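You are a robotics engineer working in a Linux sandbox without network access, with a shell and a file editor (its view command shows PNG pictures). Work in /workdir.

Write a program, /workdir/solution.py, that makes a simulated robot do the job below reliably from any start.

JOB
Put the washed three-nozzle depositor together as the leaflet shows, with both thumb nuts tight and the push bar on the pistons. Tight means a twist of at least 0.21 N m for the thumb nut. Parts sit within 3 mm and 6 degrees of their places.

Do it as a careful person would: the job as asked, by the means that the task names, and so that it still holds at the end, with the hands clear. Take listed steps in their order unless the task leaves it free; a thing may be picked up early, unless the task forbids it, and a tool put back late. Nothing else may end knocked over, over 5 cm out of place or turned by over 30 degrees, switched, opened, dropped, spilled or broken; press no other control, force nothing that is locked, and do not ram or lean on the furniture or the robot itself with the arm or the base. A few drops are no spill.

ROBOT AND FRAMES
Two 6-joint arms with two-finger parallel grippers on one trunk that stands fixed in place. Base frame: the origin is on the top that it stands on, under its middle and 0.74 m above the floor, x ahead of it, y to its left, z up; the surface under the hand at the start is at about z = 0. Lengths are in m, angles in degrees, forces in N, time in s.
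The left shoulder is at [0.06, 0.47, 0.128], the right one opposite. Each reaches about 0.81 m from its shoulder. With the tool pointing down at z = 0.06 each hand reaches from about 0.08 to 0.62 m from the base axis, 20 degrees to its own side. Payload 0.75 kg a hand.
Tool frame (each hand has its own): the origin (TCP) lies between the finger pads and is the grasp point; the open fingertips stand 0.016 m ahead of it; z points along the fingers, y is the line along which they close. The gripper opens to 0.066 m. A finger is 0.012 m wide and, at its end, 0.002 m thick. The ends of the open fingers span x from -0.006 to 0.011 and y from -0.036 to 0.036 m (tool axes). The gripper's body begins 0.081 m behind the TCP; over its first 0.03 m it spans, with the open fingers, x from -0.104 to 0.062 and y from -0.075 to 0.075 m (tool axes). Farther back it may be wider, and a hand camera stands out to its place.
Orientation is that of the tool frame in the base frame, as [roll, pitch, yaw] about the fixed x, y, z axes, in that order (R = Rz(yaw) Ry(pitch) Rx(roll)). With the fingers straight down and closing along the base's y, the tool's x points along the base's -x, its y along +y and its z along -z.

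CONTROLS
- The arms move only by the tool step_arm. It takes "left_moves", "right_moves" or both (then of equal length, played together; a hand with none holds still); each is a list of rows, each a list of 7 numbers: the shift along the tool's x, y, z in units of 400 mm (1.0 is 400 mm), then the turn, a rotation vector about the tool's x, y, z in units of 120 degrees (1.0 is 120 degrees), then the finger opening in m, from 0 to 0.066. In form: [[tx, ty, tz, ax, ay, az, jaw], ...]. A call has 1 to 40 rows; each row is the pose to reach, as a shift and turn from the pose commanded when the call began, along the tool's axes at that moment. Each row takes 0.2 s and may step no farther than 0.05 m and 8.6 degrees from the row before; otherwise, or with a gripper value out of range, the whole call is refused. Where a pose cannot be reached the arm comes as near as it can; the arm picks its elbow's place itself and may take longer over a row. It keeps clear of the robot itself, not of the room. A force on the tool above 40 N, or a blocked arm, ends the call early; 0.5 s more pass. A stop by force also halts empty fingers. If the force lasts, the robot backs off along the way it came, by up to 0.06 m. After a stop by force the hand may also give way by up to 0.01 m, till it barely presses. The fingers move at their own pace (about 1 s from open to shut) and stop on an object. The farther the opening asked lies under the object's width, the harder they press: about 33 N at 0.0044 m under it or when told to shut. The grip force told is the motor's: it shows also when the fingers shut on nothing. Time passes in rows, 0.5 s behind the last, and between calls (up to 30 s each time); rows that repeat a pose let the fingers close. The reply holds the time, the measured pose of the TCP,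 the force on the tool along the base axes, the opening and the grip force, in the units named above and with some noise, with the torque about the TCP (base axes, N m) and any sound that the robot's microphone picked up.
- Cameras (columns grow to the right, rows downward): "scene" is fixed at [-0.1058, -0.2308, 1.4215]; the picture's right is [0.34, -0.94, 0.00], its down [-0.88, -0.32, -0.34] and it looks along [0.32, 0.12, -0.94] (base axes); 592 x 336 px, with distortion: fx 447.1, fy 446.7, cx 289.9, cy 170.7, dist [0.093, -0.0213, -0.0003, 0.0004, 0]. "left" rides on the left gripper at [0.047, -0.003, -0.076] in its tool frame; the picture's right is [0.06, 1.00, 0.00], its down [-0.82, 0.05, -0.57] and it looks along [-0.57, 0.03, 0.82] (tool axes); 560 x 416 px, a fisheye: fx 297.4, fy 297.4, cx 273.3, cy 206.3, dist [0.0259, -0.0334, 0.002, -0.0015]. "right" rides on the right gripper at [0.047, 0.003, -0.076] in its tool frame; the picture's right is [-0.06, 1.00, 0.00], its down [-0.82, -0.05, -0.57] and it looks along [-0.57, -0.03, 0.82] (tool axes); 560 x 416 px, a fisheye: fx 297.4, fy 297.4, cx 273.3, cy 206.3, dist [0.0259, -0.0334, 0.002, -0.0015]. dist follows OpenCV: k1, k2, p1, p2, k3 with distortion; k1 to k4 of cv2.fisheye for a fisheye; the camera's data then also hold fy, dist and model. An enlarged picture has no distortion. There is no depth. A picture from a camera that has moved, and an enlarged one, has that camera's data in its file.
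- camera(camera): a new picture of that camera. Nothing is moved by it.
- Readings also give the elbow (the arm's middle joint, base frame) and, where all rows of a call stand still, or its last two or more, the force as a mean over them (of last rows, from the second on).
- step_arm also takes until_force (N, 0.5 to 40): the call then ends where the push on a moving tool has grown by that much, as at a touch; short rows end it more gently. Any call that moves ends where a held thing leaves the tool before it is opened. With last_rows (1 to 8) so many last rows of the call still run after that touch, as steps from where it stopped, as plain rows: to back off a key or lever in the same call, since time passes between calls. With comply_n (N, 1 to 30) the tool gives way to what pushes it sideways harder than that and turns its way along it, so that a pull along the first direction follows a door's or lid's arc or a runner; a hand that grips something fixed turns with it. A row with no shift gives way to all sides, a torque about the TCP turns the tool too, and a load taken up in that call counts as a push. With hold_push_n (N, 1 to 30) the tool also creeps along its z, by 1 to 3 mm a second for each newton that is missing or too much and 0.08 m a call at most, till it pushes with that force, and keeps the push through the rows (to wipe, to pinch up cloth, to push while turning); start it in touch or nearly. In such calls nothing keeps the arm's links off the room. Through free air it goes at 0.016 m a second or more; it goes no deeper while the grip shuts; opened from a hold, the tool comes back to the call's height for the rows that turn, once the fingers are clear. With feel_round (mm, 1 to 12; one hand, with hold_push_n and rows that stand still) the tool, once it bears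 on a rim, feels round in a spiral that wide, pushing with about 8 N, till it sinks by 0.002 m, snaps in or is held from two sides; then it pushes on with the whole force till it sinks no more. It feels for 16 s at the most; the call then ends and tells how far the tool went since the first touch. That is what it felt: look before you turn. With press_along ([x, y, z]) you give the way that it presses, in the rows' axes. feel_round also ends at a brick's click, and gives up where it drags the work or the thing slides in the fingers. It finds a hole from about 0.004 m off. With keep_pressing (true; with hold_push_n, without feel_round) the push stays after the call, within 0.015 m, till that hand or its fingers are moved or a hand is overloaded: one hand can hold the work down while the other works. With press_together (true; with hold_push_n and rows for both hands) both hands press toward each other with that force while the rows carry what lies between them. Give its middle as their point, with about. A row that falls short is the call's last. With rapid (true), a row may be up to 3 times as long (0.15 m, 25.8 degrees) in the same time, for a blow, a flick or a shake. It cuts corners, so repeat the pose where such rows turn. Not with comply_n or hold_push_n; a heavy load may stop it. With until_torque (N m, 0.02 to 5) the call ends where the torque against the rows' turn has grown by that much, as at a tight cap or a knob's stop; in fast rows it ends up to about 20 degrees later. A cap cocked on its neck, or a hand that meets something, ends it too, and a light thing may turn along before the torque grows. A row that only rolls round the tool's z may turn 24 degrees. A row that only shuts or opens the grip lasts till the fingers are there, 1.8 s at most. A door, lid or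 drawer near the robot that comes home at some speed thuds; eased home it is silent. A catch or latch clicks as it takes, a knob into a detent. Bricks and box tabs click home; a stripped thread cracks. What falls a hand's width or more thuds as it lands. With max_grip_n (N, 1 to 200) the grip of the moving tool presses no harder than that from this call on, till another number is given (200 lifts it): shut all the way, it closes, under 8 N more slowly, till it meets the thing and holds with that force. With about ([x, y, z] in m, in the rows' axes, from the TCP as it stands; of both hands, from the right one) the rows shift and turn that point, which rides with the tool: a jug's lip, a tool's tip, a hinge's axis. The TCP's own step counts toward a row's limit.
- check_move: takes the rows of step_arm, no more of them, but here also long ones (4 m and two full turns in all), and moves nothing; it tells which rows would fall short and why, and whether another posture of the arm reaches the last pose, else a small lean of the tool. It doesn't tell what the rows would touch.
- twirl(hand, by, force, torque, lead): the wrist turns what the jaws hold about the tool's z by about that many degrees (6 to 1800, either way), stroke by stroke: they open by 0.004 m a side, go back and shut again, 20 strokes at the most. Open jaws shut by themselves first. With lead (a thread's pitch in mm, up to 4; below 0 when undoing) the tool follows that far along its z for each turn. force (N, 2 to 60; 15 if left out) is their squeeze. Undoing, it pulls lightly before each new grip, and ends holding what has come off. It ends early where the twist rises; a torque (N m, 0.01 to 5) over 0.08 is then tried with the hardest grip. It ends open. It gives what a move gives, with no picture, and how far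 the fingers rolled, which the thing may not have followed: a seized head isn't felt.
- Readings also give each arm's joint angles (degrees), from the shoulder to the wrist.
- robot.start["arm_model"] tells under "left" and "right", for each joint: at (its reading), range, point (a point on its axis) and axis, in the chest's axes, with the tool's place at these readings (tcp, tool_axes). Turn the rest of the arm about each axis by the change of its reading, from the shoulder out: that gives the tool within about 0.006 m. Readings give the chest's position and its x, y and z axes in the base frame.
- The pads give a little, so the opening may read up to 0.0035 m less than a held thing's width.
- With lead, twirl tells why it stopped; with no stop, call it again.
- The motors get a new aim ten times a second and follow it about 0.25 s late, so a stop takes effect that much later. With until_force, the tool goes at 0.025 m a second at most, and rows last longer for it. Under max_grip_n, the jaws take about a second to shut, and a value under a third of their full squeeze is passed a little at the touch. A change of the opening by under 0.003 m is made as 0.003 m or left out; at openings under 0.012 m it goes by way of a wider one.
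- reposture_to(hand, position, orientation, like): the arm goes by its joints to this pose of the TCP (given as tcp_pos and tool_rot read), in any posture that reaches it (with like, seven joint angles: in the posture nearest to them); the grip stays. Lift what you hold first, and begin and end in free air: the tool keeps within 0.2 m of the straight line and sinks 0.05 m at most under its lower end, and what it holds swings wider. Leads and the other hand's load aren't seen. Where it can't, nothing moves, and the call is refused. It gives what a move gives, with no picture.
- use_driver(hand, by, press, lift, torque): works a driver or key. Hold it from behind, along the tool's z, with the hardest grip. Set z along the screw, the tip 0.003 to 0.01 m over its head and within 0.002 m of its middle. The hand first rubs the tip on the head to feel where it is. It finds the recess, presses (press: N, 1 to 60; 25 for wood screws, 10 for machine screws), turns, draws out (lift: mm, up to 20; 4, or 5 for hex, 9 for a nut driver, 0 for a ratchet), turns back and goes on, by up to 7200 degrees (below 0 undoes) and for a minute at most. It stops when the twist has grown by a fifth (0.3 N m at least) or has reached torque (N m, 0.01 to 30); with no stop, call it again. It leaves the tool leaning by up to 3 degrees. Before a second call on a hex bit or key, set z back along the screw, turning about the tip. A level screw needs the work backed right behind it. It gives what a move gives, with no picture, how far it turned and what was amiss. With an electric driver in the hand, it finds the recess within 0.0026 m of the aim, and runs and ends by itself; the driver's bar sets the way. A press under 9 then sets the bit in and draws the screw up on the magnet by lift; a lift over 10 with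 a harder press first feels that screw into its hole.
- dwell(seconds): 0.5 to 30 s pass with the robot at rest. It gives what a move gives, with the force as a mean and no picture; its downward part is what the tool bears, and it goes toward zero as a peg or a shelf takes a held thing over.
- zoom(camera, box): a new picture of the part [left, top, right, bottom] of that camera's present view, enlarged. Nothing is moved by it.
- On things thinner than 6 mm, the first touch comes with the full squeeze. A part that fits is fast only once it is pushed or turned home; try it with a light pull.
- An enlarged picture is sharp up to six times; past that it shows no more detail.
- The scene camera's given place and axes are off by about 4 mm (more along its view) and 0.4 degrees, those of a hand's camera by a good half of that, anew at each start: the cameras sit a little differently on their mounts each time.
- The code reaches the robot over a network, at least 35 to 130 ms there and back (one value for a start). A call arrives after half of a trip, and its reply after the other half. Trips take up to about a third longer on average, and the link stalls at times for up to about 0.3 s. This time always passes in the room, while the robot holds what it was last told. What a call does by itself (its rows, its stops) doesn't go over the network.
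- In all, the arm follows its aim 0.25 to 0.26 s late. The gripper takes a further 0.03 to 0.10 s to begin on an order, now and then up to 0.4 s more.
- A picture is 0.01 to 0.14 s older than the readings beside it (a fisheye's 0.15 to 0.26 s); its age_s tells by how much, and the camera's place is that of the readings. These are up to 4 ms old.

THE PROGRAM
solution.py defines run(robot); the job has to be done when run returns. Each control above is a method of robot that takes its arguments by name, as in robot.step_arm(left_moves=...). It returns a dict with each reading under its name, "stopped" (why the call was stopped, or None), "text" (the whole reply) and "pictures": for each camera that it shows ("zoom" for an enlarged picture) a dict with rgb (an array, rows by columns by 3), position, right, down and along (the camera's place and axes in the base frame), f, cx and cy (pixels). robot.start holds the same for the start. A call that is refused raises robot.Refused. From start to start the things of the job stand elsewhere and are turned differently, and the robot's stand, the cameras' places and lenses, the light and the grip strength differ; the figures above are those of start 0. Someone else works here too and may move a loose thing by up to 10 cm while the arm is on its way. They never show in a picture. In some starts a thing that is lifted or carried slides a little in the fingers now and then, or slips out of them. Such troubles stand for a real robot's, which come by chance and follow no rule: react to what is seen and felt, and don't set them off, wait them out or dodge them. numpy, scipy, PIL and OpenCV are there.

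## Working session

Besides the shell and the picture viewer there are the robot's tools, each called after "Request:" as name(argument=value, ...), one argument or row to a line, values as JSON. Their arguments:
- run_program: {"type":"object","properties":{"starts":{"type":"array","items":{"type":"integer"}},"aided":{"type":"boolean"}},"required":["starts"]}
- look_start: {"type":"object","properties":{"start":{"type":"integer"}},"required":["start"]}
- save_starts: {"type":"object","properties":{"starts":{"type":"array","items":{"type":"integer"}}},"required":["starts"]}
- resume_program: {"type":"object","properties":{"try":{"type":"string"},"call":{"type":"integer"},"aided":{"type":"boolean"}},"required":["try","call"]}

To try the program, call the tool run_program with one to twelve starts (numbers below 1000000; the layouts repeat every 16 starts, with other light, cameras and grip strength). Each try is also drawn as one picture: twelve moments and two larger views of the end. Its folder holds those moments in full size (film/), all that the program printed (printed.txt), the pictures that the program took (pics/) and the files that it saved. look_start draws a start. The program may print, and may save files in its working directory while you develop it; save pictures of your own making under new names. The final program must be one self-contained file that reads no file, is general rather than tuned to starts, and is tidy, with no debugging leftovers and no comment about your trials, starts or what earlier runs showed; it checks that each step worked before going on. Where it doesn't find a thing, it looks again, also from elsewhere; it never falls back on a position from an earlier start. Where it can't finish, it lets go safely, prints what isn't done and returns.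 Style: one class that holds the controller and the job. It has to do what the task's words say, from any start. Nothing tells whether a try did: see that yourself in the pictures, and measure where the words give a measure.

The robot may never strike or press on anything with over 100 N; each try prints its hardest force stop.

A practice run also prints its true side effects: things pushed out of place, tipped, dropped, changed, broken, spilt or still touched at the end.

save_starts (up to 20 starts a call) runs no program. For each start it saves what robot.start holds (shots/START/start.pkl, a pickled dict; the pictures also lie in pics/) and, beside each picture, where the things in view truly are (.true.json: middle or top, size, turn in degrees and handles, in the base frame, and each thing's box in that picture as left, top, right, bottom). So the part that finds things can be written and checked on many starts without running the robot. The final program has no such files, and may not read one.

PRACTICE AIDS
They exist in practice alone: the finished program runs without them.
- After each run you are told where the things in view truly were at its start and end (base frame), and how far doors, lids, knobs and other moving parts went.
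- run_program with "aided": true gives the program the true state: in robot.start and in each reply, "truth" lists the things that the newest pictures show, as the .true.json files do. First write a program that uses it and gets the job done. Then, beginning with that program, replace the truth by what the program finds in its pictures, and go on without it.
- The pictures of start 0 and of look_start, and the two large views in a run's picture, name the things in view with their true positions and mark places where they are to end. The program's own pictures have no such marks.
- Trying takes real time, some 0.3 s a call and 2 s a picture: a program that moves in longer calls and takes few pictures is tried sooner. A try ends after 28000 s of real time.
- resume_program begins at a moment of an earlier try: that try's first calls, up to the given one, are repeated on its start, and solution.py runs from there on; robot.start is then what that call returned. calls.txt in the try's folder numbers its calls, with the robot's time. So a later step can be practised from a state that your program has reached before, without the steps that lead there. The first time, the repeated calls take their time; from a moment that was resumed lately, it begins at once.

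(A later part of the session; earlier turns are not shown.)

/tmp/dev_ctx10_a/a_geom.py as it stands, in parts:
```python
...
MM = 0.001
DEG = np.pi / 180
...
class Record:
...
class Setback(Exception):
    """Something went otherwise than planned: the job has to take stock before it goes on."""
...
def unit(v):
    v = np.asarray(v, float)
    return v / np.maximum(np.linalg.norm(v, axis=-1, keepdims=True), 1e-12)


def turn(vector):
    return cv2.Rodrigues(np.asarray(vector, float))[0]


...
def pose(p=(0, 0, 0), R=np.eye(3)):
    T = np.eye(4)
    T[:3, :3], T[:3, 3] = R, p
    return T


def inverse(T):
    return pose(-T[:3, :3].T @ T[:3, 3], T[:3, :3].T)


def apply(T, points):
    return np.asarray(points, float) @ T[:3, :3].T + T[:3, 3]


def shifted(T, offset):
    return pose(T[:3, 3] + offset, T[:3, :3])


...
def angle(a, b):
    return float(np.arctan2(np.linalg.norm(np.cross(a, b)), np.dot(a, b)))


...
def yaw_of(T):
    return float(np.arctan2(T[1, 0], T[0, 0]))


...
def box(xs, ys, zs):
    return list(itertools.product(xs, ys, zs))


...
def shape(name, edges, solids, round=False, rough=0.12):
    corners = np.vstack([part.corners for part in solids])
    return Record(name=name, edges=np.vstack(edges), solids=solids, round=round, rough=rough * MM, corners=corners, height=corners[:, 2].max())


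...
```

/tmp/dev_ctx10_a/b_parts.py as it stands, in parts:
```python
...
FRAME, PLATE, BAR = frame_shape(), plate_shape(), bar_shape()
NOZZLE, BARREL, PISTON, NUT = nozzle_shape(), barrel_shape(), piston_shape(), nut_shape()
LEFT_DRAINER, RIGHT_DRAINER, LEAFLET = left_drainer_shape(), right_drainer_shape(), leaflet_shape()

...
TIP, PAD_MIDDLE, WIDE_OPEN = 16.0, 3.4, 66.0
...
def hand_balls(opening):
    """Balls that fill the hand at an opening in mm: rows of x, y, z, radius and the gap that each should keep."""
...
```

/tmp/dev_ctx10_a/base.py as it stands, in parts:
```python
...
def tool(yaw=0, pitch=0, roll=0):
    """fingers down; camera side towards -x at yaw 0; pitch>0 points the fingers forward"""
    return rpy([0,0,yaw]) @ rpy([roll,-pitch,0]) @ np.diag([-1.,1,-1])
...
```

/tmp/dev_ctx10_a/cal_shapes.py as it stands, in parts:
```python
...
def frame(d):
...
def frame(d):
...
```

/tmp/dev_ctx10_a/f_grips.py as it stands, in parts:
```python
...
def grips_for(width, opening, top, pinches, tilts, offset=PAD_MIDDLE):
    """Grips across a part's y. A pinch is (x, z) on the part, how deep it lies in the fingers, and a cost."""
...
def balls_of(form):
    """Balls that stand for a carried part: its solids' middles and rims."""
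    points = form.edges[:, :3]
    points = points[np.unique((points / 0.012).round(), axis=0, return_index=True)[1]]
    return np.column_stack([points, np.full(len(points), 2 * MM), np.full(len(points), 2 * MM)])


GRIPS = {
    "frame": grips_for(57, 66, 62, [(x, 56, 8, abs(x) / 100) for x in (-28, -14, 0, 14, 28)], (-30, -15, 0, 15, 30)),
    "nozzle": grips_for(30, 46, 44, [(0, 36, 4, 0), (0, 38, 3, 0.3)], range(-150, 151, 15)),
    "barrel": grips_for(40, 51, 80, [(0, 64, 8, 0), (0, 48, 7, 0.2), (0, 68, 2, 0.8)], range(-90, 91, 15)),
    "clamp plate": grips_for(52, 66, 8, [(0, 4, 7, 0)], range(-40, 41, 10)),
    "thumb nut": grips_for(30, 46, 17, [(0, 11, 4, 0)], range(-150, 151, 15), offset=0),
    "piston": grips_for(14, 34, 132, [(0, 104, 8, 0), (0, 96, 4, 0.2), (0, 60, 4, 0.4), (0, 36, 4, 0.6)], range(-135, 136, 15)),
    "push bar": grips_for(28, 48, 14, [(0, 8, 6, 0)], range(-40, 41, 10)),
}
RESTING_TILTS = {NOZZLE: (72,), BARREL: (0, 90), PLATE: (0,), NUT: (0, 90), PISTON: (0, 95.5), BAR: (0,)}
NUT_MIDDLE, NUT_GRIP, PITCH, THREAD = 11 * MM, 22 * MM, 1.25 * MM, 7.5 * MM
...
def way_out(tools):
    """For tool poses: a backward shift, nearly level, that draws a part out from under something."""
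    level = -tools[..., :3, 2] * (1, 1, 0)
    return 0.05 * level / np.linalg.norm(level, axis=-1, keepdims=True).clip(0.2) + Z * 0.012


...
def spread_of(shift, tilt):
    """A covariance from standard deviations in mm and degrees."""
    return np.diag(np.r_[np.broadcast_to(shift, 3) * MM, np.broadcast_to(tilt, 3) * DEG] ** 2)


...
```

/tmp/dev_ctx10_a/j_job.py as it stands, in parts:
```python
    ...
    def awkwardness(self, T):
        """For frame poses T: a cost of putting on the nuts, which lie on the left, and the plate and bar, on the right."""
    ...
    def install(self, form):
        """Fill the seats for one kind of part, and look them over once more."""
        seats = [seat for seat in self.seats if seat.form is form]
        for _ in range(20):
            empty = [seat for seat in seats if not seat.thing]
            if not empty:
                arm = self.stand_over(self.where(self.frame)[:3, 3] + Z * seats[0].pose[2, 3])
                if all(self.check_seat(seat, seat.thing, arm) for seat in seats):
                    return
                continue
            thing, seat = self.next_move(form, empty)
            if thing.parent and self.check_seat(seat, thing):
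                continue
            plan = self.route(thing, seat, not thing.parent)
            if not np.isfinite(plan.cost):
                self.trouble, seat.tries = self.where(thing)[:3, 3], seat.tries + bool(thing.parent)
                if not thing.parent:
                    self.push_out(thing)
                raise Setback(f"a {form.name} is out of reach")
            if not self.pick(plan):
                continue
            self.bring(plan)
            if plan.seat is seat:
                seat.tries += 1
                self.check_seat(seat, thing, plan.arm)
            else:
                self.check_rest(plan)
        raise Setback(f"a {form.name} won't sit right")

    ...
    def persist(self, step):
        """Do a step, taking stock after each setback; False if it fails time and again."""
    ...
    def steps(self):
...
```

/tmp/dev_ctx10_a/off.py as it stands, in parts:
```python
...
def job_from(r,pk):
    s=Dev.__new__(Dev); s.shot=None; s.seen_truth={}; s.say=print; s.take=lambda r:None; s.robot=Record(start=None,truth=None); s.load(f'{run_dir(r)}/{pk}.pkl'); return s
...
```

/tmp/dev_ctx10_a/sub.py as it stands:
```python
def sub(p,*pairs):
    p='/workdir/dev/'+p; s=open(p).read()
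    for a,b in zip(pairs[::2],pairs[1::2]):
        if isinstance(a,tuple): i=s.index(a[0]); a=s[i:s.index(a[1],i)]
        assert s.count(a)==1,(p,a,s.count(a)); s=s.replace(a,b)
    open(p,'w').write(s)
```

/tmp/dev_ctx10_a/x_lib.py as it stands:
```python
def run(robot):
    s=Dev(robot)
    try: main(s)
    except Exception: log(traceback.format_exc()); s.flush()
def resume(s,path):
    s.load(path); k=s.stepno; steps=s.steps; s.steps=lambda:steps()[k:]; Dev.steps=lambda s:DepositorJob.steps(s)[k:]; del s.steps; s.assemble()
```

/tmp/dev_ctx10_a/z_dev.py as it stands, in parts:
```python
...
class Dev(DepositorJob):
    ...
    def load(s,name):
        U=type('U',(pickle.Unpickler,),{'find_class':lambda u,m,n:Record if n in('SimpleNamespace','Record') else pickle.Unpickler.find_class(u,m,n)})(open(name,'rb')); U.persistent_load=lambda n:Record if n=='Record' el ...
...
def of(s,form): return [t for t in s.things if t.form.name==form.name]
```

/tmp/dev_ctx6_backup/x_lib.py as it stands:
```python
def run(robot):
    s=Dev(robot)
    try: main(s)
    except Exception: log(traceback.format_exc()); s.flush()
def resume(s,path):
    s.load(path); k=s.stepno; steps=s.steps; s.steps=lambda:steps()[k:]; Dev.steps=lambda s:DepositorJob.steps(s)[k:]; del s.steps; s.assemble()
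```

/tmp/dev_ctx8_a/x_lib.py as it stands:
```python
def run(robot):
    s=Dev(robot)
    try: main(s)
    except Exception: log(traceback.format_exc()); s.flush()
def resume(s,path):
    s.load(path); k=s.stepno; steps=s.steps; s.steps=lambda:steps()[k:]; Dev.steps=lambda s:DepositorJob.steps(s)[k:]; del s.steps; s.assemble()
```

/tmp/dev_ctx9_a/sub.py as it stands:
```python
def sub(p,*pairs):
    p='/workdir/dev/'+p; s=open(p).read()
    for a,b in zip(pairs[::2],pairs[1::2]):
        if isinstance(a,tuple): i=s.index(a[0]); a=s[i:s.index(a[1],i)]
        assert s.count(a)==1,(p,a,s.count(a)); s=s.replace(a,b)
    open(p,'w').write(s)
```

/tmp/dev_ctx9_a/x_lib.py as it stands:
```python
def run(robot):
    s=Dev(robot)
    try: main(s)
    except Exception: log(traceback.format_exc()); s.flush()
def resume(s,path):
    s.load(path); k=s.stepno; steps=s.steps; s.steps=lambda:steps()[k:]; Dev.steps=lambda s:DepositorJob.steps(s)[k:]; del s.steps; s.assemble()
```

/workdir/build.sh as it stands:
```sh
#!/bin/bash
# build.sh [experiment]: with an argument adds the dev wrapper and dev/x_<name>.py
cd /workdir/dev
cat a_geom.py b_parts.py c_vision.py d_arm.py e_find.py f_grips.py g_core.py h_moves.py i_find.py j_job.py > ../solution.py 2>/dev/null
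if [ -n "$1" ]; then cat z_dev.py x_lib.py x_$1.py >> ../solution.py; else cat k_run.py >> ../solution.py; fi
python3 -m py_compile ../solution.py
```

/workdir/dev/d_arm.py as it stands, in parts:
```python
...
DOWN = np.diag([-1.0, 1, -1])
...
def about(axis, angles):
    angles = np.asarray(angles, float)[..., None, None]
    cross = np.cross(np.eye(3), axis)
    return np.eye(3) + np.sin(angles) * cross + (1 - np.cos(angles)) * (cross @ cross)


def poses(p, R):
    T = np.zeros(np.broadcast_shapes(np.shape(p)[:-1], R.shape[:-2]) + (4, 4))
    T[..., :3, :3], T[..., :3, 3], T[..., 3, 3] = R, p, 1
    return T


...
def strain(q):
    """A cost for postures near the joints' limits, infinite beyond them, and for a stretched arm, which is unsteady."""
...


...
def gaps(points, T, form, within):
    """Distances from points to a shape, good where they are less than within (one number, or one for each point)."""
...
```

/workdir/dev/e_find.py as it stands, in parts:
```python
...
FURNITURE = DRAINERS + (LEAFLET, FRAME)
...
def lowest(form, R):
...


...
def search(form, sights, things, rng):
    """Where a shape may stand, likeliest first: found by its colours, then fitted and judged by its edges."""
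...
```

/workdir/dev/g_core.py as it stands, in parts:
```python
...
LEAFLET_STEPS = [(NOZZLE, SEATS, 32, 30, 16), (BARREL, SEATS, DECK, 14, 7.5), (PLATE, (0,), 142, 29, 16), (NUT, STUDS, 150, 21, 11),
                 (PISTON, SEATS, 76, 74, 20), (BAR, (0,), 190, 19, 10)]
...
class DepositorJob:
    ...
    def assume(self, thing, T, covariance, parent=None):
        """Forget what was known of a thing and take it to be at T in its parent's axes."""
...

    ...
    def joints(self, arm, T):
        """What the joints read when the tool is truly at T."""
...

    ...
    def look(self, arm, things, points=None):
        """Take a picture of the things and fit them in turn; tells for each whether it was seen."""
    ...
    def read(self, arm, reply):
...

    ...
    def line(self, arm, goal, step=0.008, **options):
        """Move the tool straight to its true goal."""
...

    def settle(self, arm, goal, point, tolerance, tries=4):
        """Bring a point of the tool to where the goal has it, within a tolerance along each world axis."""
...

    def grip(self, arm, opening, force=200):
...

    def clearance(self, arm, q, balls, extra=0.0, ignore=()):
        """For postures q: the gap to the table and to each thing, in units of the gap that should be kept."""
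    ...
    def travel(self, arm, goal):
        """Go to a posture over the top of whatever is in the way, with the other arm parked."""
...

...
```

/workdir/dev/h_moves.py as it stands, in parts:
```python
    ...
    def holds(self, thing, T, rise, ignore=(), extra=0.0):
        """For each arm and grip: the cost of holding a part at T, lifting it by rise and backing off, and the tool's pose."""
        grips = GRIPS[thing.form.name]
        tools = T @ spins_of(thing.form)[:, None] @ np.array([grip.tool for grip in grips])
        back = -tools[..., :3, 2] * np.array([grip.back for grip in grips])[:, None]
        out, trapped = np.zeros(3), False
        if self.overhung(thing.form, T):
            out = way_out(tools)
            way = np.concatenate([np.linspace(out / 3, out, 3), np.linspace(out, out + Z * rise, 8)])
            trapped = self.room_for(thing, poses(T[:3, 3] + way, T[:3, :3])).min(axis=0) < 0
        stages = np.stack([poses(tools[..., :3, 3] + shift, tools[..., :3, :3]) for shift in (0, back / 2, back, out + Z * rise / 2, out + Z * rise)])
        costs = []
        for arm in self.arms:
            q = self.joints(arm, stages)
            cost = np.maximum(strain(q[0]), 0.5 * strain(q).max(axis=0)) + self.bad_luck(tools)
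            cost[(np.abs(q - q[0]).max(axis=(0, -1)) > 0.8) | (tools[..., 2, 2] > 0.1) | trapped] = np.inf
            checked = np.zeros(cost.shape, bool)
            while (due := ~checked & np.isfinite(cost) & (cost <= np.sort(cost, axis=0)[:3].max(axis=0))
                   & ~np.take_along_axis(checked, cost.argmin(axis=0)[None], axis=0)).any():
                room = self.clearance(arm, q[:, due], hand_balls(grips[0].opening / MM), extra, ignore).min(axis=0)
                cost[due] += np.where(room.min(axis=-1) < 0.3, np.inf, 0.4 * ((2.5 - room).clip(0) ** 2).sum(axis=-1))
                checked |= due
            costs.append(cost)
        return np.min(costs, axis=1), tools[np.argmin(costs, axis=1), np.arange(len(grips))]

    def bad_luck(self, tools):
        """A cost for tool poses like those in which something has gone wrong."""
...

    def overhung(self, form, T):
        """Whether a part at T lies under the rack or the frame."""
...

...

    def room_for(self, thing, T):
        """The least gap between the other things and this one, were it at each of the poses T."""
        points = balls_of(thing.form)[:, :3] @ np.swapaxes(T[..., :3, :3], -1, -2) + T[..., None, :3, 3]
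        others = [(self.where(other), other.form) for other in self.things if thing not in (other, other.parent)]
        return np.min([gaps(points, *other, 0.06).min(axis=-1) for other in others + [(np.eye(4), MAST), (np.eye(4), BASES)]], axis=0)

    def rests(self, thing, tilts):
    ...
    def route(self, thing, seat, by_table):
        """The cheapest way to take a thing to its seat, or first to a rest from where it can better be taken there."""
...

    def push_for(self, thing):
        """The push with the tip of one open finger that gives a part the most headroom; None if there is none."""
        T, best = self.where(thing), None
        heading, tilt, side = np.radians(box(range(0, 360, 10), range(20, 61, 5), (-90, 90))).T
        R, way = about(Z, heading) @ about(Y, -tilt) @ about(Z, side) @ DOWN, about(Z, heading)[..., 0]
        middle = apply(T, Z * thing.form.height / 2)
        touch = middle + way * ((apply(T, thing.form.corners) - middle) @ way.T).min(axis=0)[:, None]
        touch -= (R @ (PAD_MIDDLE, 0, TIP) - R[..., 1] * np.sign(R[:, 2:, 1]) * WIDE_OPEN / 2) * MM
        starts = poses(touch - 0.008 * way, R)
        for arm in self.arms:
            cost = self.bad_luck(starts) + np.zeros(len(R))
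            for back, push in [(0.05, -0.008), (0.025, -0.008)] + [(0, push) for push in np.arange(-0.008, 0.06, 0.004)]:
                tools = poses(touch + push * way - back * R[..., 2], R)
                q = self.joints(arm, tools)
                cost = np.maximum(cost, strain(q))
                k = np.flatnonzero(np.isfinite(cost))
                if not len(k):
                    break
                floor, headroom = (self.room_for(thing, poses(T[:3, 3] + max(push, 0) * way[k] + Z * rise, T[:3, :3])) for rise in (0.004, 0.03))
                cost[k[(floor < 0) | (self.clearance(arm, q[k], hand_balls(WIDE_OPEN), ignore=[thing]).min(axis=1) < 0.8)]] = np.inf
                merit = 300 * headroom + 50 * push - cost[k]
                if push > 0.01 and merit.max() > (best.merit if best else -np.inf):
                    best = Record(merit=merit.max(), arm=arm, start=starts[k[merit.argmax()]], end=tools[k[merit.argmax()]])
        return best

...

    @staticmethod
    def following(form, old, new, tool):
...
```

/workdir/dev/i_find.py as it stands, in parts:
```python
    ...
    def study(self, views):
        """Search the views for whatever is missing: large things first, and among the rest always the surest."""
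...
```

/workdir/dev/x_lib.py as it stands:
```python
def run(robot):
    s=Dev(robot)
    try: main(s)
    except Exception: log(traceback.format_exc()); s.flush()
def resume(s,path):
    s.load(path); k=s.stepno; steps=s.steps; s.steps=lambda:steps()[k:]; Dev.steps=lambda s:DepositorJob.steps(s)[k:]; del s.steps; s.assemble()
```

```bash
cd /workdir && cat > dev/reach.py <<'E'
# python3 dev/reach.py FORM where N seed: share of random resting places from which the planner can fetch a part
exec(open('/workdir/dev/off.py').read())
import time
form,step,tilts={'nut':(NUT,5,(0,38,180,90)),'nozzle':(NOZZLE,2,(72,72,72,180)),'barrel':(BARREL,3,(90,)),'piston':(PISTON,11,(95.5,)),'plate':(PLATE,4,(0,)),'bar':(BAR,12,(0,))}[sys.argv[1]]
where=sys.argv[2]; rng=np.random.default_rng(int(sys.argv[4])); res=[]; t0=time.time()
runs=['034_start%d'%k for k in (33,34,35,37,46,47,48,49)]
def case(i):
    s=job_from(runs[i%8],f'step{step}'); s.mishaps=[]; th=of(s,form)[0]
    ref=s.where(s.frame if where in('frame','deck') else of(s,LEFT_DRAINER)[0]) if where!='any' else np.eye(4)
    while 1:
        p={'frame':lambda:(rng.uniform(-90,90),rng.uniform(-45,45),0),'deck':lambda:(rng.uniform(-90,90),rng.uniform(-20,20),62),'rack':lambda:(rng.uniform(-80,80),rng.uniform(-45,21),8),'any':lambda:(rng.uniform(-50,700),rng.uniform(-530,620),0)}[where]()
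        tilt=rng.choice(tilts); h=rng.uniform(0,360); R=turn(Z*h*DEG)@turn(Y*tilt*DEG); T=ref@pose(np.array(p)*MM-R[:,2]*form.height/2*(1,1,0)-Z*lowest(form,R),R)
        if s.room_for(th,shifted(T,Z*.002))>0.0005: break
    th.pose=T; return s,th,p,tilt,h,ref
if __name__=='__main__':
  for i in range(int(sys.argv[3])):
    s,th,p,tilt,h,ref=case(i); seat=[x for x in s.seats if x.form is form][0]; log_=''
    for k in range(4):
        if np.isfinite(s.route(th,seat,True).cost): log_+='G'; break
        plan=hasattr(s,'drag_for') and s.drag_for(th); kind='d'
        if not plan: plan=s.push_for(th); kind='p'
        if not plan: log_+='X'; break
        log_+=kind; w=plan.end[:3,3]-plan.start[:3,3]; s.mishaps.append(plan.start); th.pose=shifted(th.pose,w-unit(w)*.008*(kind=='p'))
    res.append(log_)
    if log_[-1]!='G': print('  fail',i,np.round(p).astype(int),'tilt',tilt,'head %.0f'%h,log_,flush=True)
  print(sys.argv[1],where,dict(collections.Counter(res)),'%.0fs'%(time.time()-t0))
E
( (python3 dev/reach.py nut frame 24 0; python3 dev/reach.py nut rack 16 0;  python3 dev/reach.py barrel frame 12 0; python3 dev/reach.py nozzle deck 12 0) > /tmp/d1.txt & (python3 dev/reach.py nozzle frame 24 0; python3 dev/reach.py nozzle rack 16 0; python3 dev/reach.py piston frame 12 0) > /tmp/d2.txt; wait); cat /tmp/d1.txt /tmp/d2.txt | sed 's/  */ /g' | tr '\n' ';' | sed 's/s;/s\n/g; s/ fail//g'
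```

```text
 0 [ 25 -21 0] tilt 38 head 6 X; 2 [41 4 0] tilt 180 head 294 X; 4 [-36 -7 0] tilt 90 head 10 X; 5 [-68 15 0] tilt 180 head 222 X; 7 [33 14 0] tilt 90 head 140 X; 8 [-66 20 0] tilt 180 head 189 X; 9 [-34 -1 0] tilt 180 head 336 X; 10 [-26 6 0] tilt 90 head 116 X; 11 [ 17 -15 0] tilt 90 head 320 X; 12 [-49 11 0] tilt 38 head 30 X; 13 [60 26 0] tilt 38 head 316 X; 14 [-9 27 0] tilt 180 head 19 X; 16 [ 14 -18 0] tilt 90 head 72 X; 18 [ 0 -7 0] tilt 38 head 223 X; 19 [0 3 0] tilt 38 head 283 X; 20 [-15 21 0] tilt 180 head 336 X; 21 [-69 21 0] tilt 180 head 334 X; 22 [70 29 0] tilt 0 head 84 X;nut frame {'X': 18, 'G': 6} 79s
 0 [ 22 -27 8] tilt 38 head 6 pppp; 5 [-32 -17 8] tilt 90 head 10 pppp; 6 [-60 -1 8] tilt 180 head 222 pppp; 8 [30 -2 8] tilt 90 head 140 pppp; 11 [-23 -7 8] tilt 90 head 116 pppX; 12 [ 15 -23 8] tilt 90 head 320 pppp; 13 [-44 -4 8] tilt 38 head 30 pppp; 14 [53 7 8] tilt 38 head 316 pppp;nut rack {'pppp': 7, 'G': 3, 'pG': 3, 'ppG': 2, 'pppX': 1} 110s
 2 [ 17 -15 0] tilt 90 head 141 X;barrel frame {'pG': 8, 'X': 1, 'G': 2, 'pppG': 1} 143s
nozzle deck {'G': 12} 78s
 3 [ 41 -29 0] tilt 72 head 195 pppX; 5 [-68 15 0] tilt 72 head 222 pppp; 8 [-34 -1 0] tilt 72 head 336 pppp;nozzle frame {'pG': 14, 'pppX': 1, 'G': 7, 'pppp': 2} 265s
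 0 [ 22 -27 8] tilt 72 head 6 X; 1 [50 15 8] tilt 72 head 218 X; 2 [37 -9 8] tilt 72 head 294 X; 3 [ 37 -33 8] tilt 72 head 195 X; 4 [-19 21 8] tilt 72 head 353 pX; 5 [53 7 8] tilt 72 head 316 X; 6 [-8 8 8] tilt 72 head 19 X; 7 [-15 -32 8] tilt 72 head 33 X; 8 [21 16 8] tilt 72 head 344 X; 9 [ 0 -17 8] tilt 72 head 223 X; 10 [ 0 -10 8] tilt 72 head 283 X; 11 [-14 3 8] tilt 72 head 336 X; 14 [ 6 -16 8] tilt 72 head 15 X; 15 [ 35 -44 8] tilt 72 head 185 pX;nozzle rack {'X': 12, 'pX': 2, 'G': 2} 24s
 0 [ 25 -21 0] tilt 95.5 head 15 X; 1 [19 21 0] tilt 95.5 head 196 X; 2 [ 64 -42 0] tilt 95.5 head 263 pX; 3 [ 21 -10 0] tilt 95.5 head 359 X; 4 [ 34 -10 0] tilt 95.5 head 49 pX; 5 [40 2 0] tilt 95.5 head 112 pppp; 6 [-3 35 0] tilt 95.5 head 336 pppX; 7 [-26 6 0] tilt 95.5 head 116 pppX; 8 [ 17 -15 0] tilt 95.5 head 141 pppp; 9 [-75 30 0] tilt 95.5 head 283 pX; 10 [-17 -27 0] tilt 95.5 head 33 pX; 11 [ 14 -18 0] tilt 95.5 head 242 pppp;piston frame {'X': 3, 'pX': 4, 'pppp': 3, 'pppX': 2} 101s
```

```bash
cd /workdir && cat > /tmp/e5.py <<'E'
exec(open('/workdir/dev/sub.py').read())
sub('h_moves.py',
('    def push_for(','    @staticmethod'),'''    def touches(self, pushed):
        """Tool poses that touch a part with the lower fingertip, or the frame's deck with both, and the ways that they push."""
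        T, body = self.where(pushed), FRAME.solids[0] if pushed is self.frame else pushed.form
        if pushed is self.frame:
            heading, tilt, side = np.radians(box(np.add((-90, 90), yaw_of(T) / DEG), range(30, 76, 5), (0, 180))).T
        else:
            heading, tilt, side = np.radians(box(range(0, 360, 10), range(0, 61, 5), (-90, 90))).T
        R, ways = about(Z, heading) @ about(Y, -tilt) @ about(Z, side) @ DOWN, about(Z, heading)[..., 0]
        middle = apply(T, (body.corners.min(axis=0) + body.corners.max(axis=0)) / 2)
        touch = middle + ways * ((apply(T, body.corners) - middle) @ ways.T).min(axis=0)[:, None]
        tip = R @ (PAD_MIDDLE, 0, TIP) + R[..., 1] * np.sin(side)[:, None] * WIDE_OPEN / 2
        return poses(touch - tip * MM, R), ways

    def push_for(self, thing, pushed):
        """The push, on a part itself or on the frame over it, that gives the part the most headroom."""
        T, P, best = self.where(thing), self.where(pushed), Record(merit=-np.inf)
        touching, ways = self.touches(pushed)
        moving = [other for other in self.things if pushed in (other, other.parent)]
        least = min(self.room_for(pushed, shifted(P, Z * 0.004)), 0) - 1 * MM
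        for arm in self.arms:
            cost = self.bad_luck(touching) + np.zeros(len(ways))
            for back, push in [(0.05, -0.008), (0.025, -0.008)] + [(0, push) for push in np.arange(-0.008, 0.1, 0.004)]:
                tools = poses(touching[:, :3, 3] + push * ways - back * touching[:, :3, 2], touching[:, :3, :3])
                q = self.joints(arm, tools)
                cost = np.maximum(cost, strain(q))
                k = np.flatnonzero(np.isfinite(cost))
                if not len(k):
                    break
                shift = max(push, 0) * ways[k]
                room = self.clearance(arm, q[k], hand_balls(WIDE_OPEN), ignore=moving if push > -0.006 else [thing]).min(axis=1)
                cost[k[(room < 0.8) | (self.room_for(pushed, poses(P[:3, 3] + shift + Z * 0.004, P[:3, :3])) < least)]] = np.inf
                headroom = self.room_for(thing, poses(T[:3, 3] + (shift if pushed is thing else -shift) + Z * 0.03, T[:3, :3]))
                merit = 300 * headroom + 50 * min(push, 0.06) - cost[k]
                if pushed is self.frame:
                    merit -= 0.5 * self.awkwardness(poses(P[:3, 3] + shift, P[:3, :3]))
                if push > 0.01 and merit.max() > best.merit:
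                    best = Record(merit=merit.max(), arm=arm, pushed=pushed, touch=touching[k[merit.argmax()]], shift=shift[merit.argmax()])
        return best

    # ------------------------------------------------------------ picking and placing

    def push_out(self, thing):
        """Get a part that the fingers can't get round into the open."""
        by_frame = gaps(apply(self.where(thing), thing.form.corners) + Z * 0.03, self.where(self.frame), FRAME, 0.03).min() < 0.02
        plan = max((self.push_for(thing, pushed) for pushed in [thing] + [self.frame] * int(by_frame)), key=lambda each: each.merit)
        if not np.isfinite(plan.merit):
            return
        arm, start, self.tried = plan.arm, shifted(plan.touch, -0.008 * unit(plan.shift)), [plan.touch]
        arm.jaw = WIDE_OPEN * MM
        self.travel(arm, self.joints(arm, start @ pose(-Z * 0.05)))
        self.look(arm, [], self.where(thing)[:3, 3] + box((-0.1, 0.1), (-0.1, 0.1), (0,)))
        for goal in (start @ pose(-Z * 0.045), start, shifted(plan.touch, plan.shift), start, start @ pose(-Z * 0.05)):
            if not self.line(arm, goal, step=0.004):
                self.settle(arm, goal, np.zeros(3), 1.5 * MM, 2)
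        self.assume(plan.pushed, shifted(plan.pushed.pose, plan.shift), spread_of((4, 4, 0.1), (0.03, 0.03, 4)))

''')
sub('reach.py',("        plan=hasattr","    res.append"),'''        by=gaps(apply(s.where(th),form.corners)+Z*.03,s.where(s.frame),FRAME,.03).min()<.02
        plan=max((s.push_for(th,x) for x in [th]+[s.frame]*int(by)),key=lambda e:e.merit)
        if not np.isfinite(plan.merit): log_+='X'; break
        log_+='p' if plan.pushed is th else 'F'; s.mishaps.append(plan.touch); plan.pushed.pose=shifted(plan.pushed.pose,plan.shift)
        if plan.pushed is not th and s.awkwardness(s.frame.pose[None])[0]>12: log_+='!'
''')
E
python3 /tmp/e5.py; ./build.sh all; python3 - <<'E'
exec(open('/workdir/dev/off.py').read())
for side in (-90,90):
    R=about(Y,-.7)@about(Z,side*DEG)@DOWN; print(side,R[2,1]*np.sin(side*DEG))
E
cat > /tmp/r.sh <<'E'
cd /workdir; ( (python3 dev/reach.py nut frame 24 0; python3 dev/reach.py nut rack 12 0;  python3 dev/reach.py barrel frame 8 0) > /tmp/d1.txt & (python3 dev/reach.py nozzle frame 16 0; python3 dev/reach.py nozzle rack 12 0; python3 dev/reach.py piston frame 12 0) > /tmp/d2.txt; wait); cat /tmp/d1.txt /tmp/d2.txt | sed 's/  */ /g' | tr '\n' ';' | sed 's/s;/s\n/g; s/ fail//g'
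E
bash /tmp/r.sh
```

```text
-90 -0.644217687237691
90 -0.644217687237691
 4 [-36 -7 0] tilt 90 head 10 FFFp;nut frame {'FG': 17, 'G': 6, 'FFFp': 1} 210s
 0 [ 22 -27 8] tilt 38 head 6 pppp; 5 [-32 -17 8] tilt 90 head 10 pppp; 6 [-60 -1 8] tilt 180 head 222 pppp; 8 [30 -2 8] tilt 90 head 140 pppp; 11 [-23 -7 8] tilt 90 head 116 pppX;nut rack {'pppp': 4, 'G': 3, 'pG': 2, 'ppG': 2, 'pppX': 1} 99s
barrel frame {'FG': 4, 'pG': 3, 'G': 1} 79s
nozzle frame {'FG': 10, 'G': 5, 'pG': 1} 108s
 0 [ 22 -27 8] tilt 72 head 6 pppp; 1 [50 15 8] tilt 72 head 218 pppp; 2 [37 -9 8] tilt 72 head 294 pppp; 4 [-19 21 8] tilt 72 head 353 pppp; 5 [53 7 8] tilt 72 head 316 pppp; 6 [-8 8 8] tilt 72 head 19 ppX; 7 [-15 -32 8] tilt 72 head 33 pppp; 8 [21 16 8] tilt 72 head 344 pppX; 9 [ 0 -17 8] tilt 72 head 223 pppp; 10 [ 0 -10 8] tilt 72 head 283 pppp; 11 [-14 3 8] tilt 72 head 336 ppX;nozzle rack {'pppp': 8, 'pppG': 1, 'ppX': 2, 'pppX': 1} 67s
 5 [40 2 0] tilt 95.5 head 112 pppp; 11 [ 14 -18 0] tilt 95.5 head 242 pFpF;piston frame {'FG': 10, 'pppp': 1, 'pFpF': 1} 219s
```

```bash
cd /workdir && cat > /tmp/a8.py <<'E'
import sys; sys.argv=['','nozzle','rack','12','0']; __name__='x'
exec(open('/workdir/dev/reach.py').read())
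for i in range(9):
    s,th,p,tilt,h,ref=case(i); out=[np.round(p[:2]).astype(int).tolist(),'h%d'%h]
    for k in range(5):
        plan=s.push_for(th,th)
        if not np.isfinite(plan.merit): break
        s.mishaps.append(plan.touch); th.pose=shifted(th.pose,plan.shift); out+=[plan.arm.name[0]+'%.0f'%(angle(plan.touch[:3,2],-Z)/DEG),np.round(apply(inverse(ref)@th.pose,Z*.022)[:2]*1e3).astype(int).tolist()]
    print(*out)
E
python3 /tmp/a8.py
```

```text
[22, -27] h5 l55 [24, 17] l55 [31, -39] l30 [35, -23] l55 [34, -43] l45 [36, -32]
[50, 15] h218 l35 [30, -19] l50 [25, 12] l40 [7, -19] l50 [-3, 7] l45 [13, -20]
[37, -9] h293 l45 [29, 5] l30 [19, -13] l45 [11, -3] l5 [13, -15] l45 [5, -6]
[37, -33] h194 l55 [36, 23] l5 [96, 23] l20 [5, 55] l5 [69, 110] l10 [4, 163]
[-19, 21] h353 l60 [26, -6] l55 [22, 21] l55 [59, -25] l30 [60, -5] l45 [59, -29]
[53, 7] h315 l50 [67, -31] l35 [49, -9] l50 [57, -32] l30 [57, 4] l50 [64, -35]
[-8, 8] h18 l55 [18, -17] l35 [23, -6]
[-15, -32] h32 l55 [-21, 16] l35 [-23, -28] l55 [-34, 6] l50 [-20, -2] l45 [-29, -38]
[21, 16] h343 l60 [38, -41] l45 [41, -29] l60 [44, -41]
```

```bash
cd /workdir && cat > /tmp/e6.py <<'E'
exec(open('/workdir/dev/sub.py').read())
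sub('h_moves.py',
('    def room_for(','        others = ['),'''    def room_for(self, thing, T):
        """The least gap between the other things and this one, were it at each of the poses T."""
        return self.room_at(thing, balls_of(thing.form)[:, :3] @ np.swapaxes(T[..., :3, :3], -1, -2) + T[..., None, :3, 3])

    def room_at(self, thing, points):
''',
'''headroom = self.room_for(thing, poses(T[:3, 3] + (shift if pushed is thing else -shift) + Z * 0.03, T[:3, :3]))''',
'''headroom = self.room_at(thing, column + (shift if pushed is thing else -shift)[:, None])''',
'''        T, P, best = self.where(thing), self.where(pushed), Record(merit=-np.inf)
''','''        P, best = self.where(pushed), Record(merit=-np.inf)
        column = apply(self.where(thing), Z * thing.form.height / 2) + Z * np.arange(0.02, 0.1, 0.005)[:, None]
''',
'merit = 300 * headroom + 50 * min(push, 0.06) - cost[k]','merit = 300 * headroom + 30 * push - cost[k]')
E
python3 /tmp/e6.py; ./build.sh all; python3 /tmp/a8.py; bash /tmp/r.sh
```

```text
[22, -27] h5 l55 [21, -43] l55 [24, 17] l55 [31, -39] l30 [35, -23] l55 [34, -43]
[50, 15] h218 l30 [39, 11] l35 [26, -23] l50 [27, 17] l30 [38, 15] l60 [50, 11]
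[37, -9] h293 l45 [29, 5] l30 [19, -13] l45 [11, -3] l5 [13, -15] l45 [5, -6]
[37, -33] h194 l55 [36, 23] l5 [96, 23] l20 [-3, 39] l35 [-103, 38] l0 [-190, 87]
[-19, 21] h353 l30 [-30, 19] l30 [-19, 17] l40 [-30, 13] l35 [-31, -19] l55 [-28, -39]
[53, 7] h315 l60 [53, 27] l0 [-47, 27] l15 [53, 27] l10 [-47, 27] l0 [53, 27]
[-8, 8] h18 l55 [18, -17] l35 [23, -6]
[-15, -32] h32 l55 [-16, -48] l15 [-56, -46] l35 [-44, -44] l45 [-51, -35] l45 [-59, -25]
[21, 16] h343 l60 [38, -41] l45 [41, -29] l60 [44, -41]
 4 [-36 -7 0] tilt 90 head 10 FFpp;nut frame {'FG': 15, 'G': 6, 'FFpp': 1, 'FFG': 2} 218s
 0 [ 22 -27 8] tilt 38 head 6 pppp; 5 [-32 -17 8] tilt 90 head 10 pppp; 8 [30 -2 8] tilt 90 head 140 pppp; 11 [-23 -7 8] tilt 90 head 116 pX;nut rack {'pppp': 3, 'G': 3, 'pG': 3, 'pppG': 2, 'pX': 1} 83s
barrel frame {'FG': 4, 'pG': 3, 'G': 1} 74s
nozzle frame {'FG': 8, 'pG': 3, 'G': 5} 133s
 0 [ 22 -27 8] tilt 72 head 6 pppp; 1 [50 15 8] tilt 72 head 218 pppp; 2 [37 -9 8] tilt 72 head 294 pppp; 4 [-19 21 8] tilt 72 head 353 pppp; 5 [53 7 8] tilt 72 head 316 pppp; 6 [-8 8 8] tilt 72 head 19 ppX; 7 [-15 -32 8] tilt 72 head 33 pppp; 8 [21 16 8] tilt 72 head 344 pppX; 9 [ 0 -17 8] tilt 72 head 223 pppp; 10 [ 0 -10 8] tilt 72 head 283 pppp; 11 [-14 3 8] tilt 72 head 336 ppX;nozzle rack {'pppp': 8, 'pppG': 1, 'ppX': 2, 'pppX': 1} 60s
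piston frame {'FG': 12} 170s
```

```bash
cd /workdir && cat > /tmp/a9.py <<'E'
import sys; sys.argv=['','nut','rack','12','0']; __name__='x'
exec(open('/workdir/dev/reach.py').read())
for op,z in ((46,8),(56,12)):
  GRIPS['thumb nut']=grips_for(30,op,17,[(0,11,4,0)],range(-60,61,5),offset=0)
  for i in (0,2):
    s,th,p,tilt,h,ref=case(i)
    for x in (-60,0,50):
        out=''
        for y in range(-48,30,4):
            th.pose=ref@pose(np.array((x,y,z))*MM); out+='G' if np.isfinite(s.holds(th,th.pose,.04,[th])[0]).any() else '.'
        print(op,i,x,out)
E
python3 /tmp/a9.py
```

```text
46 0 -60 GGGG............GGGG
46 0 0 GGGGGG.......GGGGGGG
46 0 50 GGGGGGG......GGGGGGG
46 2 -60 GGGG...........GGGGG
46 2 0 GGGGGG.......GGGGGGG
46 2 50 GGGGGGG......GGGGGGG
56 0 -60 GGG.............GGGG
56 0 0 GGGGG........GGGGGGG
56 0 50 GGGGGG........GGGGGG
56 2 -60 GGG.............GGGG
56 2 0 GGGGG........GGGGGGG
56 2 50 GGGGG..........GGGGG
```

```bash
cd /workdir && cat > /tmp/e7.py <<'E'
exec(open('/workdir/dev/sub.py').read())
sub('h_moves.py',
('    def push_out(','    @staticmethod'),'''    def reach_in(self, arm, tool):
        """Bring the fingers to a pose along their own length, having looked where the hand is."""
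        self.travel(arm, self.joints(arm, tool @ pose(-Z * 0.05)))
        self.look(arm, [], tool[:3, 3] + box((-0.1, 0.1), (-0.1, 0.1), (0,)))
        self.steer(arm, tool @ pose(-Z * 0.045), tool)

    def steer(self, arm, *goals):
        for goal in goals:
            if not self.line(arm, goal, step=0.004):
                self.settle(arm, goal, np.zeros(3), 1.5 * MM, 2)

    def push_out(self, thing):
        """Push a part that the fingers can't get round into the open, or the frame off it."""
        by_frame = gaps(apply(self.where(thing), thing.form.corners) + Z * 0.03, self.where(self.frame), FRAME, 0.03).min() < 0.02
        plan = max((self.push_for(thing, pushed) for pushed in [thing] + [self.frame] * int(by_frame)), key=lambda each: each.merit)
        if np.isfinite(plan.merit):
            start, self.tried, plan.arm.jaw = shifted(plan.touch, -0.008 * unit(plan.shift)), [plan.touch], WIDE_OPEN * MM
            self.reach_in(plan.arm, start)
            self.steer(plan.arm, shifted(plan.touch, plan.shift), start, start @ pose(-Z * 0.05))
            self.assume(plan.pushed, shifted(plan.pushed.pose, plan.shift), spread_of((4, 4, 0.1), (0.03, 0.03, 4)))

    def drag_out(self, thing):
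        """Pinch a small part beside the rack any way round and draw it away; False if it isn't such a part or no hand can."""
        middle = apply(self.where(thing), Z * thing.form.height / 2)
        drainer = min((other for other in self.things if other.form in FURNITURE),
                      key=lambda other: gaps(middle + Z * 0.025, self.where(other), other.form, 1.0))
        if thing.form not in (NOZZLE, NUT) or drainer.form is not LEFT_DRAINER:
            return False
        form, thing.form = thing.form, LUMP
        costs, tools = self.holds(thing, pose(middle - Z * NUT_MIDDLE), 0.04, [thing])
        thing.form = form
        a, k = np.unravel_index(costs.argmin(), costs.shape)
        if not np.isfinite(costs[a, k]):
            return False
        arm, out, self.tried = self.arms[a], shifted(tools[a, k], way_out(tools[a, k])), [tools[a, k]]
        arm.jaw = GRIPS[LUMP.name][k].opening
        self.reach_in(arm, tools[a, k])
        self.grip(arm, 0, 10)
        self.steer(arm, out)
        self.grip(arm, GRIPS[LUMP.name][k].opening)
        self.steer(arm, out @ pose(-Z * 0.05))
        return True

''')
sub('f_grips.py','''    "push bar": grips_for(28, 48, 14, [(0, 8, 6, 0)], range(-40, 41, 10)),
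''','''    "push bar": grips_for(28, 48, 14, [(0, 8, 6, 0)], range(-40, 41, 10)),
    "lump": grips_for(30, 56, 17, [(0, 11, 4, 0)], [*range(-60, -19, 5), *range(20, 61, 5)], offset=0),
''')
sub('b_parts.py','LEFT_DRAINER, RIGHT_DRAINER, LEAFLET = left','LUMP = shape("lump", [NUT.edges], NUT.solids, round=True)  # Stands for a small part that may be taken any way round.\nLEFT_DRAINER, RIGHT_DRAINER, LEAFLET = left')
sub('j_job.py','''                if not thing.parent:
                    self.push_out(thing)''','''                if not thing.parent and not self.drag_out(thing):
                    self.push_out(thing)''')
E
python3 /tmp/e7.py
```

```text
(no output)
```

```bash
cd /workdir && cat > /tmp/e8.py <<'E'
exec(open('/workdir/dev/sub.py').read())
sub('h_moves.py',
('        """Pinch a small part beside','        a, k = np.unravel_index(costs.argmin()'),'''        """Pinch a small part any way round and draw it into the open; False if no hand can."""
        middle = apply(self.where(thing), Z * thing.form.height / 2)
        self.things.remove(thing)
        costs, tools = self.holds(Record(form=LUMP), pose(middle - Z * NUT_MIDDLE), 0.04)
        self.things.append(thing)
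''',
'        if self.overhung(thing.form, T):\n            out = way_out','        if thing.form is LUMP or self.overhung(thing.form, T):\n            out = way_out')
sub('j_job.py','if not thing.parent and not self.drag_out(thing):','if not thing.parent and not (form in (NOZZLE, NUT) and self.drag_out(thing)):')
sub('reach.py',"        by=gaps","""        if form in (NUT,NOZZLE):
            s.reach_in=s.grip=s.steer=lambda *a:None
            if s.drag_out(th): log_+='d'; s.mishaps+=s.tried; th.pose=shifted(th.pose,way_out(s.tried[0])*(1,1,0)); continue
        by=gaps""")
E
python3 /tmp/e8.py; ./build.sh all; cat > /tmp/r.sh <<'E'
cd /workdir; ( (for a in $1; do python3 dev/reach.py ${a//,/ }; done) > /tmp/d1.txt & (for a in $2; do python3 dev/reach.py ${a//,/ }; done) > /tmp/d2.txt; wait); cat /tmp/d1.txt /tmp/d2.txt | sed 's/  */ /g' | tr '\n' ';' | sed 's/s;/s\n/g; s/ fail//g; s/tilt /t/g; s/head /h/g'
E
bash /tmp/r.sh "nut,rack,12,0 nut,any,40,0 barrel,any,30,0" "nozzle,rack,12,0 nozzle,any,30,1 piston,any,20,2"
```

```text
 5 [-32 -17 8] t90 h10 pppp; 11 [-23 -7 8] t90 h116 pX;nut rack {'dG': 2, 'G': 3, 'pG': 2, 'pppp': 1, 'ppdG': 1, 'pdG': 1, 'pppG': 1, 'pX': 1} 125s
 4 [238 617 0] t180 h353 X; 38 [ 17 599 0] t180 h206 X;nut any {'G': 36, 'X': 2, 'FG': 1, 'dG': 1} 299s
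barrel any {'G': 30} 35s
 1 [50 15 8] t72 h218 pppp; 2 [37 -9 8] t72 h294 pppp; 6 [-8 8 8] t72 h19 ppX; 9 [ 0 -17 8] t72 h223 pppp; 10 [ 0 -10 8] t72 h283 pppp;nozzle rack {'ppdG': 1, 'pppp': 4, 'dG': 4, 'pdG': 2, 'ppX': 1} 86s
 26 [101 606 0] t72 h130 X;nozzle any {'G': 26, 'FG': 2, 'pG': 1, 'X': 1} 262s
piston any {'G': 20} 190s
```

```bash
cd /workdir
cat > dev/x_r.py <<'E'
CASES={52:('037',438),53:('037',233),51:('037',173),50:('037',519),57:('037',716),55:('037',653)}
def main(s):
    import re
    st=int(re.search(r'start(\d+)',os.getcwd())[1]); run,n=CASES[st]
    s.load(f'/workdir/runs/{run}_start{st}/sb{n}.pkl'); s.mishaps=s.mishaps+s.tried; s.tried=[]
    for x in s.seats: x.safe=[r[4] for r in LEAFLET_STEPS if r[0] is x.form][0]*MM
    step=s.steps()[s.stepno][1]; first=[1]
    def again():
        if first: first.pop(); raise Setback('resumed')
        step()
    print('done',s.persist(again)); s.persist(s.stand_clear)
E
./build.sh r; ls -d runs/03[56]*
```

```text
runs/035_start47
runs/036_start33
```

Request:
resume_program(
  try="037_start52",
  call=438,
  aided=true,
)

```text
start 52: the program ran to its end; ended at 1140 s after 224 calls; force stops 1, the hardest at 50 N; side effects: none; picture: runs/039_start52/film.png
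truly, at the start (base frame, m): depositor frame middle [0.287, -0.005, 0.086], turned 174.0 degrees; depositor nozzle middle [0.328, 0.362, 0.04], turned -90.0 degrees; depositor barrel middle [0.385, 0.395, 0.048], turned -107.0 degrees; depositor piston middle [0.462, -0.131, 0.066], turned 41.0 degrees; depositor nozzle middle [0.328, 0.3, 0.04], turned -90.0 degrees; depositor barrel middle [0.508, 0.304, 0.019], turned -93.0 degrees; depositor piston middle [0.462, -0.213, 0.066], turned 44.0 degrees; depositor nozzle middle [0.328, 0.238, 0.04], turned -90.0 degrees; depositor barrel middle [0.441, 0.227, 0.048], turned -62.0 degrees; depositor piston middle [0.373, -0.369, 0.074], turned -64.0 degrees; clamp plate middle [0.259, -0.243, 0.024], turned -92.0 degrees; push bar middle [0.335, -0.246, 0.027], turned -92.0 degrees; thumb nut middle [0.232, 0.348, 0.017], turned -33.0 degrees; thumb nut middle [0.249, 0.408, 0.012], turned 165.0 degrees; piston drainer middle [0.331, -0.245, 0.01], turned -92.0 degrees; barrel drainer middle [0.34, 0.3, 0.024], turned -90.0 degrees
truly, at the end (base frame, m): depositor frame middle [0.286, 0.034, 0.086], turned -158.0 degrees; depositor nozzle middle [0.286, 0.035, 0.054], turned -101.0 degrees; depositor barrel middle [0.233, 0.013, 0.102], turned -105.0 degrees; depositor piston middle [0.462, -0.131, 0.066], turned 41.0 degrees; depositor nozzle middle [0.234, 0.013, 0.054], turned -113.0 degrees; depositor barrel middle [0.286, 0.035, 0.102], turned -29.0 degrees; depositor piston middle [0.462, -0.213, 0.066], turned 44.0 degrees; depositor nozzle middle [0.338, 0.054, 0.054], turned 115.0 degrees; depositor barrel middle [0.339, 0.054, 0.102], turned 68.0 degrees; depositor piston middle [0.373, -0.369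, 0.074], turned -64.0 degrees; clamp plate middle [0.287, 0.034, 0.146], turned 22.0 degrees; push bar middle [0.335, -0.246, 0.027], turned -92.0 degrees; thumb nut middle [0.191, -0.003, 0.166], turned 61.0 degrees; thumb nut middle [0.381, 0.072, 0.166], turned 76.0 degrees; barrel drainer middle [0.336, 0.301, 0.024], turned -91.0 degrees; piston drainer middle [0.331, -0.245, 0.01], turned -92.0 degrees
Setback: resumed.
Setback: a thumb nut won't sit right.
done True
```

Request:
resume_program(
  try="037_start53",
  call=233,
  aided=true,
)

```text
start 53: the program ran to its end; ended at 829 s after 174 calls; force stops 1, the hardest at 40 N; side effects: none; picture: runs/040_start53/film.png
truly, at the start (base frame, m): depositor frame middle [0.277, 0.025, 0.086], turned 157.0 degrees; depositor nozzle middle [0.278, 0.362, 0.04], turned -90.0 degrees; depositor barrel middle [0.448, 0.384, 0.019], turned -89.0 degrees; depositor piston middle [0.358, -0.135, 0.074], turned 170.0 degrees; depositor nozzle middle [0.278, 0.3, 0.04], turned -90.0 degrees; depositor barrel middle [0.2, 0.451, 0.02], turned 176.0 degrees; depositor piston middle [0.418, -0.346, 0.066], turned -32.0 degrees; depositor nozzle middle [0.278, 0.239, 0.04], turned -90.0 degrees; depositor barrel middle [0.395, 0.144, 0.02], turned 10.0 degrees; depositor piston middle [0.357, -0.367, 0.074], turned 156.0 degrees; clamp plate middle [0.218, -0.25, 0.024], turned -90.0 degrees; push bar middle [0.294, -0.25, 0.027], turned -90.0 degrees; thumb nut middle [0.23, 0.318, 0.017], turned 88.0 degrees; thumb nut middle [0.256, 0.19, 0.01], turned -56.0 degrees; piston drainer middle [0.29, -0.25, 0.01], turned -90.0 degrees; depositor leaflet middle [0.564, 0.053, 0.133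], turned -93.0 degrees
truly, at the end (base frame, m): depositor frame middle [0.183, 0.031, 0.086], turned 114.0 degrees; depositor nozzle middle [0.311, 0.295, 0.02], turned 108.0 degrees; depositor barrel middle [0.448, 0.384, 0.019], turned -89.0 degrees; depositor piston middle [0.358, -0.135, 0.074], turned 170.0 degrees; depositor nozzle middle [0.206, -0.02, 0.054], turned 114.0 degrees; depositor barrel middle [0.2, 0.451, 0.02], turned 176.0 degrees; depositor piston middle [0.418, -0.346, 0.066], turned -32.0 degrees; depositor nozzle middle [0.189, 0.042, 0.071], turned -31.0 degrees; depositor barrel middle [0.395, 0.144, 0.02], turned 10.0 degrees; depositor piston middle [0.357, -0.367, 0.074], turned 156.0 degrees; clamp plate middle [0.218, -0.25, 0.024], turned -90.0 degrees; push bar middle [0.294, -0.25, 0.027], turned -90.0 degrees; thumb nut middle [0.228, 0.319, 0.017], turned 89.0 degrees; thumb nut middle [0.256, 0.191, 0.01], turned -55.0 degrees; barrel drainer middle [0.288, 0.302, 0.024], turned -90.0 degrees; piston drainer middle [0.29, -0.25, 0.01], turned -90.0 degrees
Setback: resumed.
Setback: the right arm was stopped on its way: stopped in row 6 (right hand): the force on the tool passed its limit at 40 N (the readings are from after the stop); the commanded pose is now the measured one.
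Setback: the nozzle is no longer where it was.
Setback: the nozzle doesn't show in its place.
Setback: the nozzle is no longer where it was.
Setback: the nozzle doesn't show in its place.
Setback: the nozzle is no longer where it was.
Setback: the nozzle doesn't show in its place.
Setback: the nozzle is no longer where it was.
Setback: the nozzle doesn't show in its place.
done False
```

Request:
resume_program(
  try="037_start51",
  call=173,
  aided=true,
)

```text
start 51: the program ran to its end; ended at 415 s after 107 calls; force stops 0; side effects: none; picture: runs/041_start51/film.png
truly, at the start (base frame, m): depositor frame middle [0.319, 0.038, 0.086], turned -63.0 degrees; depositor nozzle middle [0.328, 0.362, 0.04], turned -90.0 degrees; depositor barrel middle [0.408, 0.367, 0.048], turned -90.0 degrees; depositor piston middle [0.351, -0.454, 0.011], turned 179.0 degrees; depositor nozzle middle [0.328, 0.3, 0.04], turned -90.0 degrees; depositor barrel middle [0.439, 0.274, 0.048], turned -61.0 degrees; depositor piston middle [0.443, -0.236, 0.074], turned 156.0 degrees; depositor nozzle middle [0.328, 0.239, 0.04], turned -90.0 degrees; depositor barrel middle [0.236, 0.279, 0.048], turned 15.0 degrees; depositor piston middle [0.421, -0.359, 0.074], turned 165.0 degrees; clamp plate middle [0.268, -0.25, 0.024], turned -89.0 degrees; push bar middle [0.344, -0.249, 0.027], turned -89.0 degrees; thumb nut middle [0.262, 0.34, 0.017], turned -90.0 degrees; thumb nut middle [0.246, 0.41, 0.01], turned -30.0 degrees; piston drainer middle [0.34, -0.249, 0.01], turned -89.0 degrees; depositor leaflet middle [0.602, 0.032, 0.133], turned -97.0 degrees
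truly, at the end (base frame, m): depositor frame middle [0.205, 0.029, 0.086], turned -61.0 degrees; depositor nozzle middle [0.177, 0.079, 0.054], turned 101.0 degrees; depositor barrel middle [0.407, 0.368, 0.048], turned -90.0 degrees; depositor piston middle [0.351, -0.454, 0.011], turned 179.0 degrees; depositor nozzle middle [0.232, -0.019, 0.054], turned -120.0 degrees; depositor barrel middle [0.438, 0.274, 0.048], turned -61.0 degrees; depositor piston middle [0.443, -0.236, 0.074], turned 156.0 degrees; depositor nozzle middle [0.205, 0.029, 0.054], turned -135.0 degrees; depositor barrel middle [0.235, 0.279, 0.048], turned 15.0 degrees; depositor piston middle [0.421, -0.359, 0.074], turned 165.0 degrees; clamp plate middle [0.268, -0.25, 0.024], turned -89.0 degrees; push bar middle [0.344, -0.249, 0.027], turned -89.0 degrees; thumb nut middle [0.261, 0.34, 0.017], turned -90.0 degrees; thumb nut middle [0.246, 0.41, 0.01], turned -30.0 degrees; barrel drainer middle [0.339, 0.3, 0.024], turned -90.0 degrees; piston drainer middle [0.34, -0.249, 0.01], turned -89.0 degrees
Setback: resumed.
Setback: a nozzle is out of reach.
done True
```

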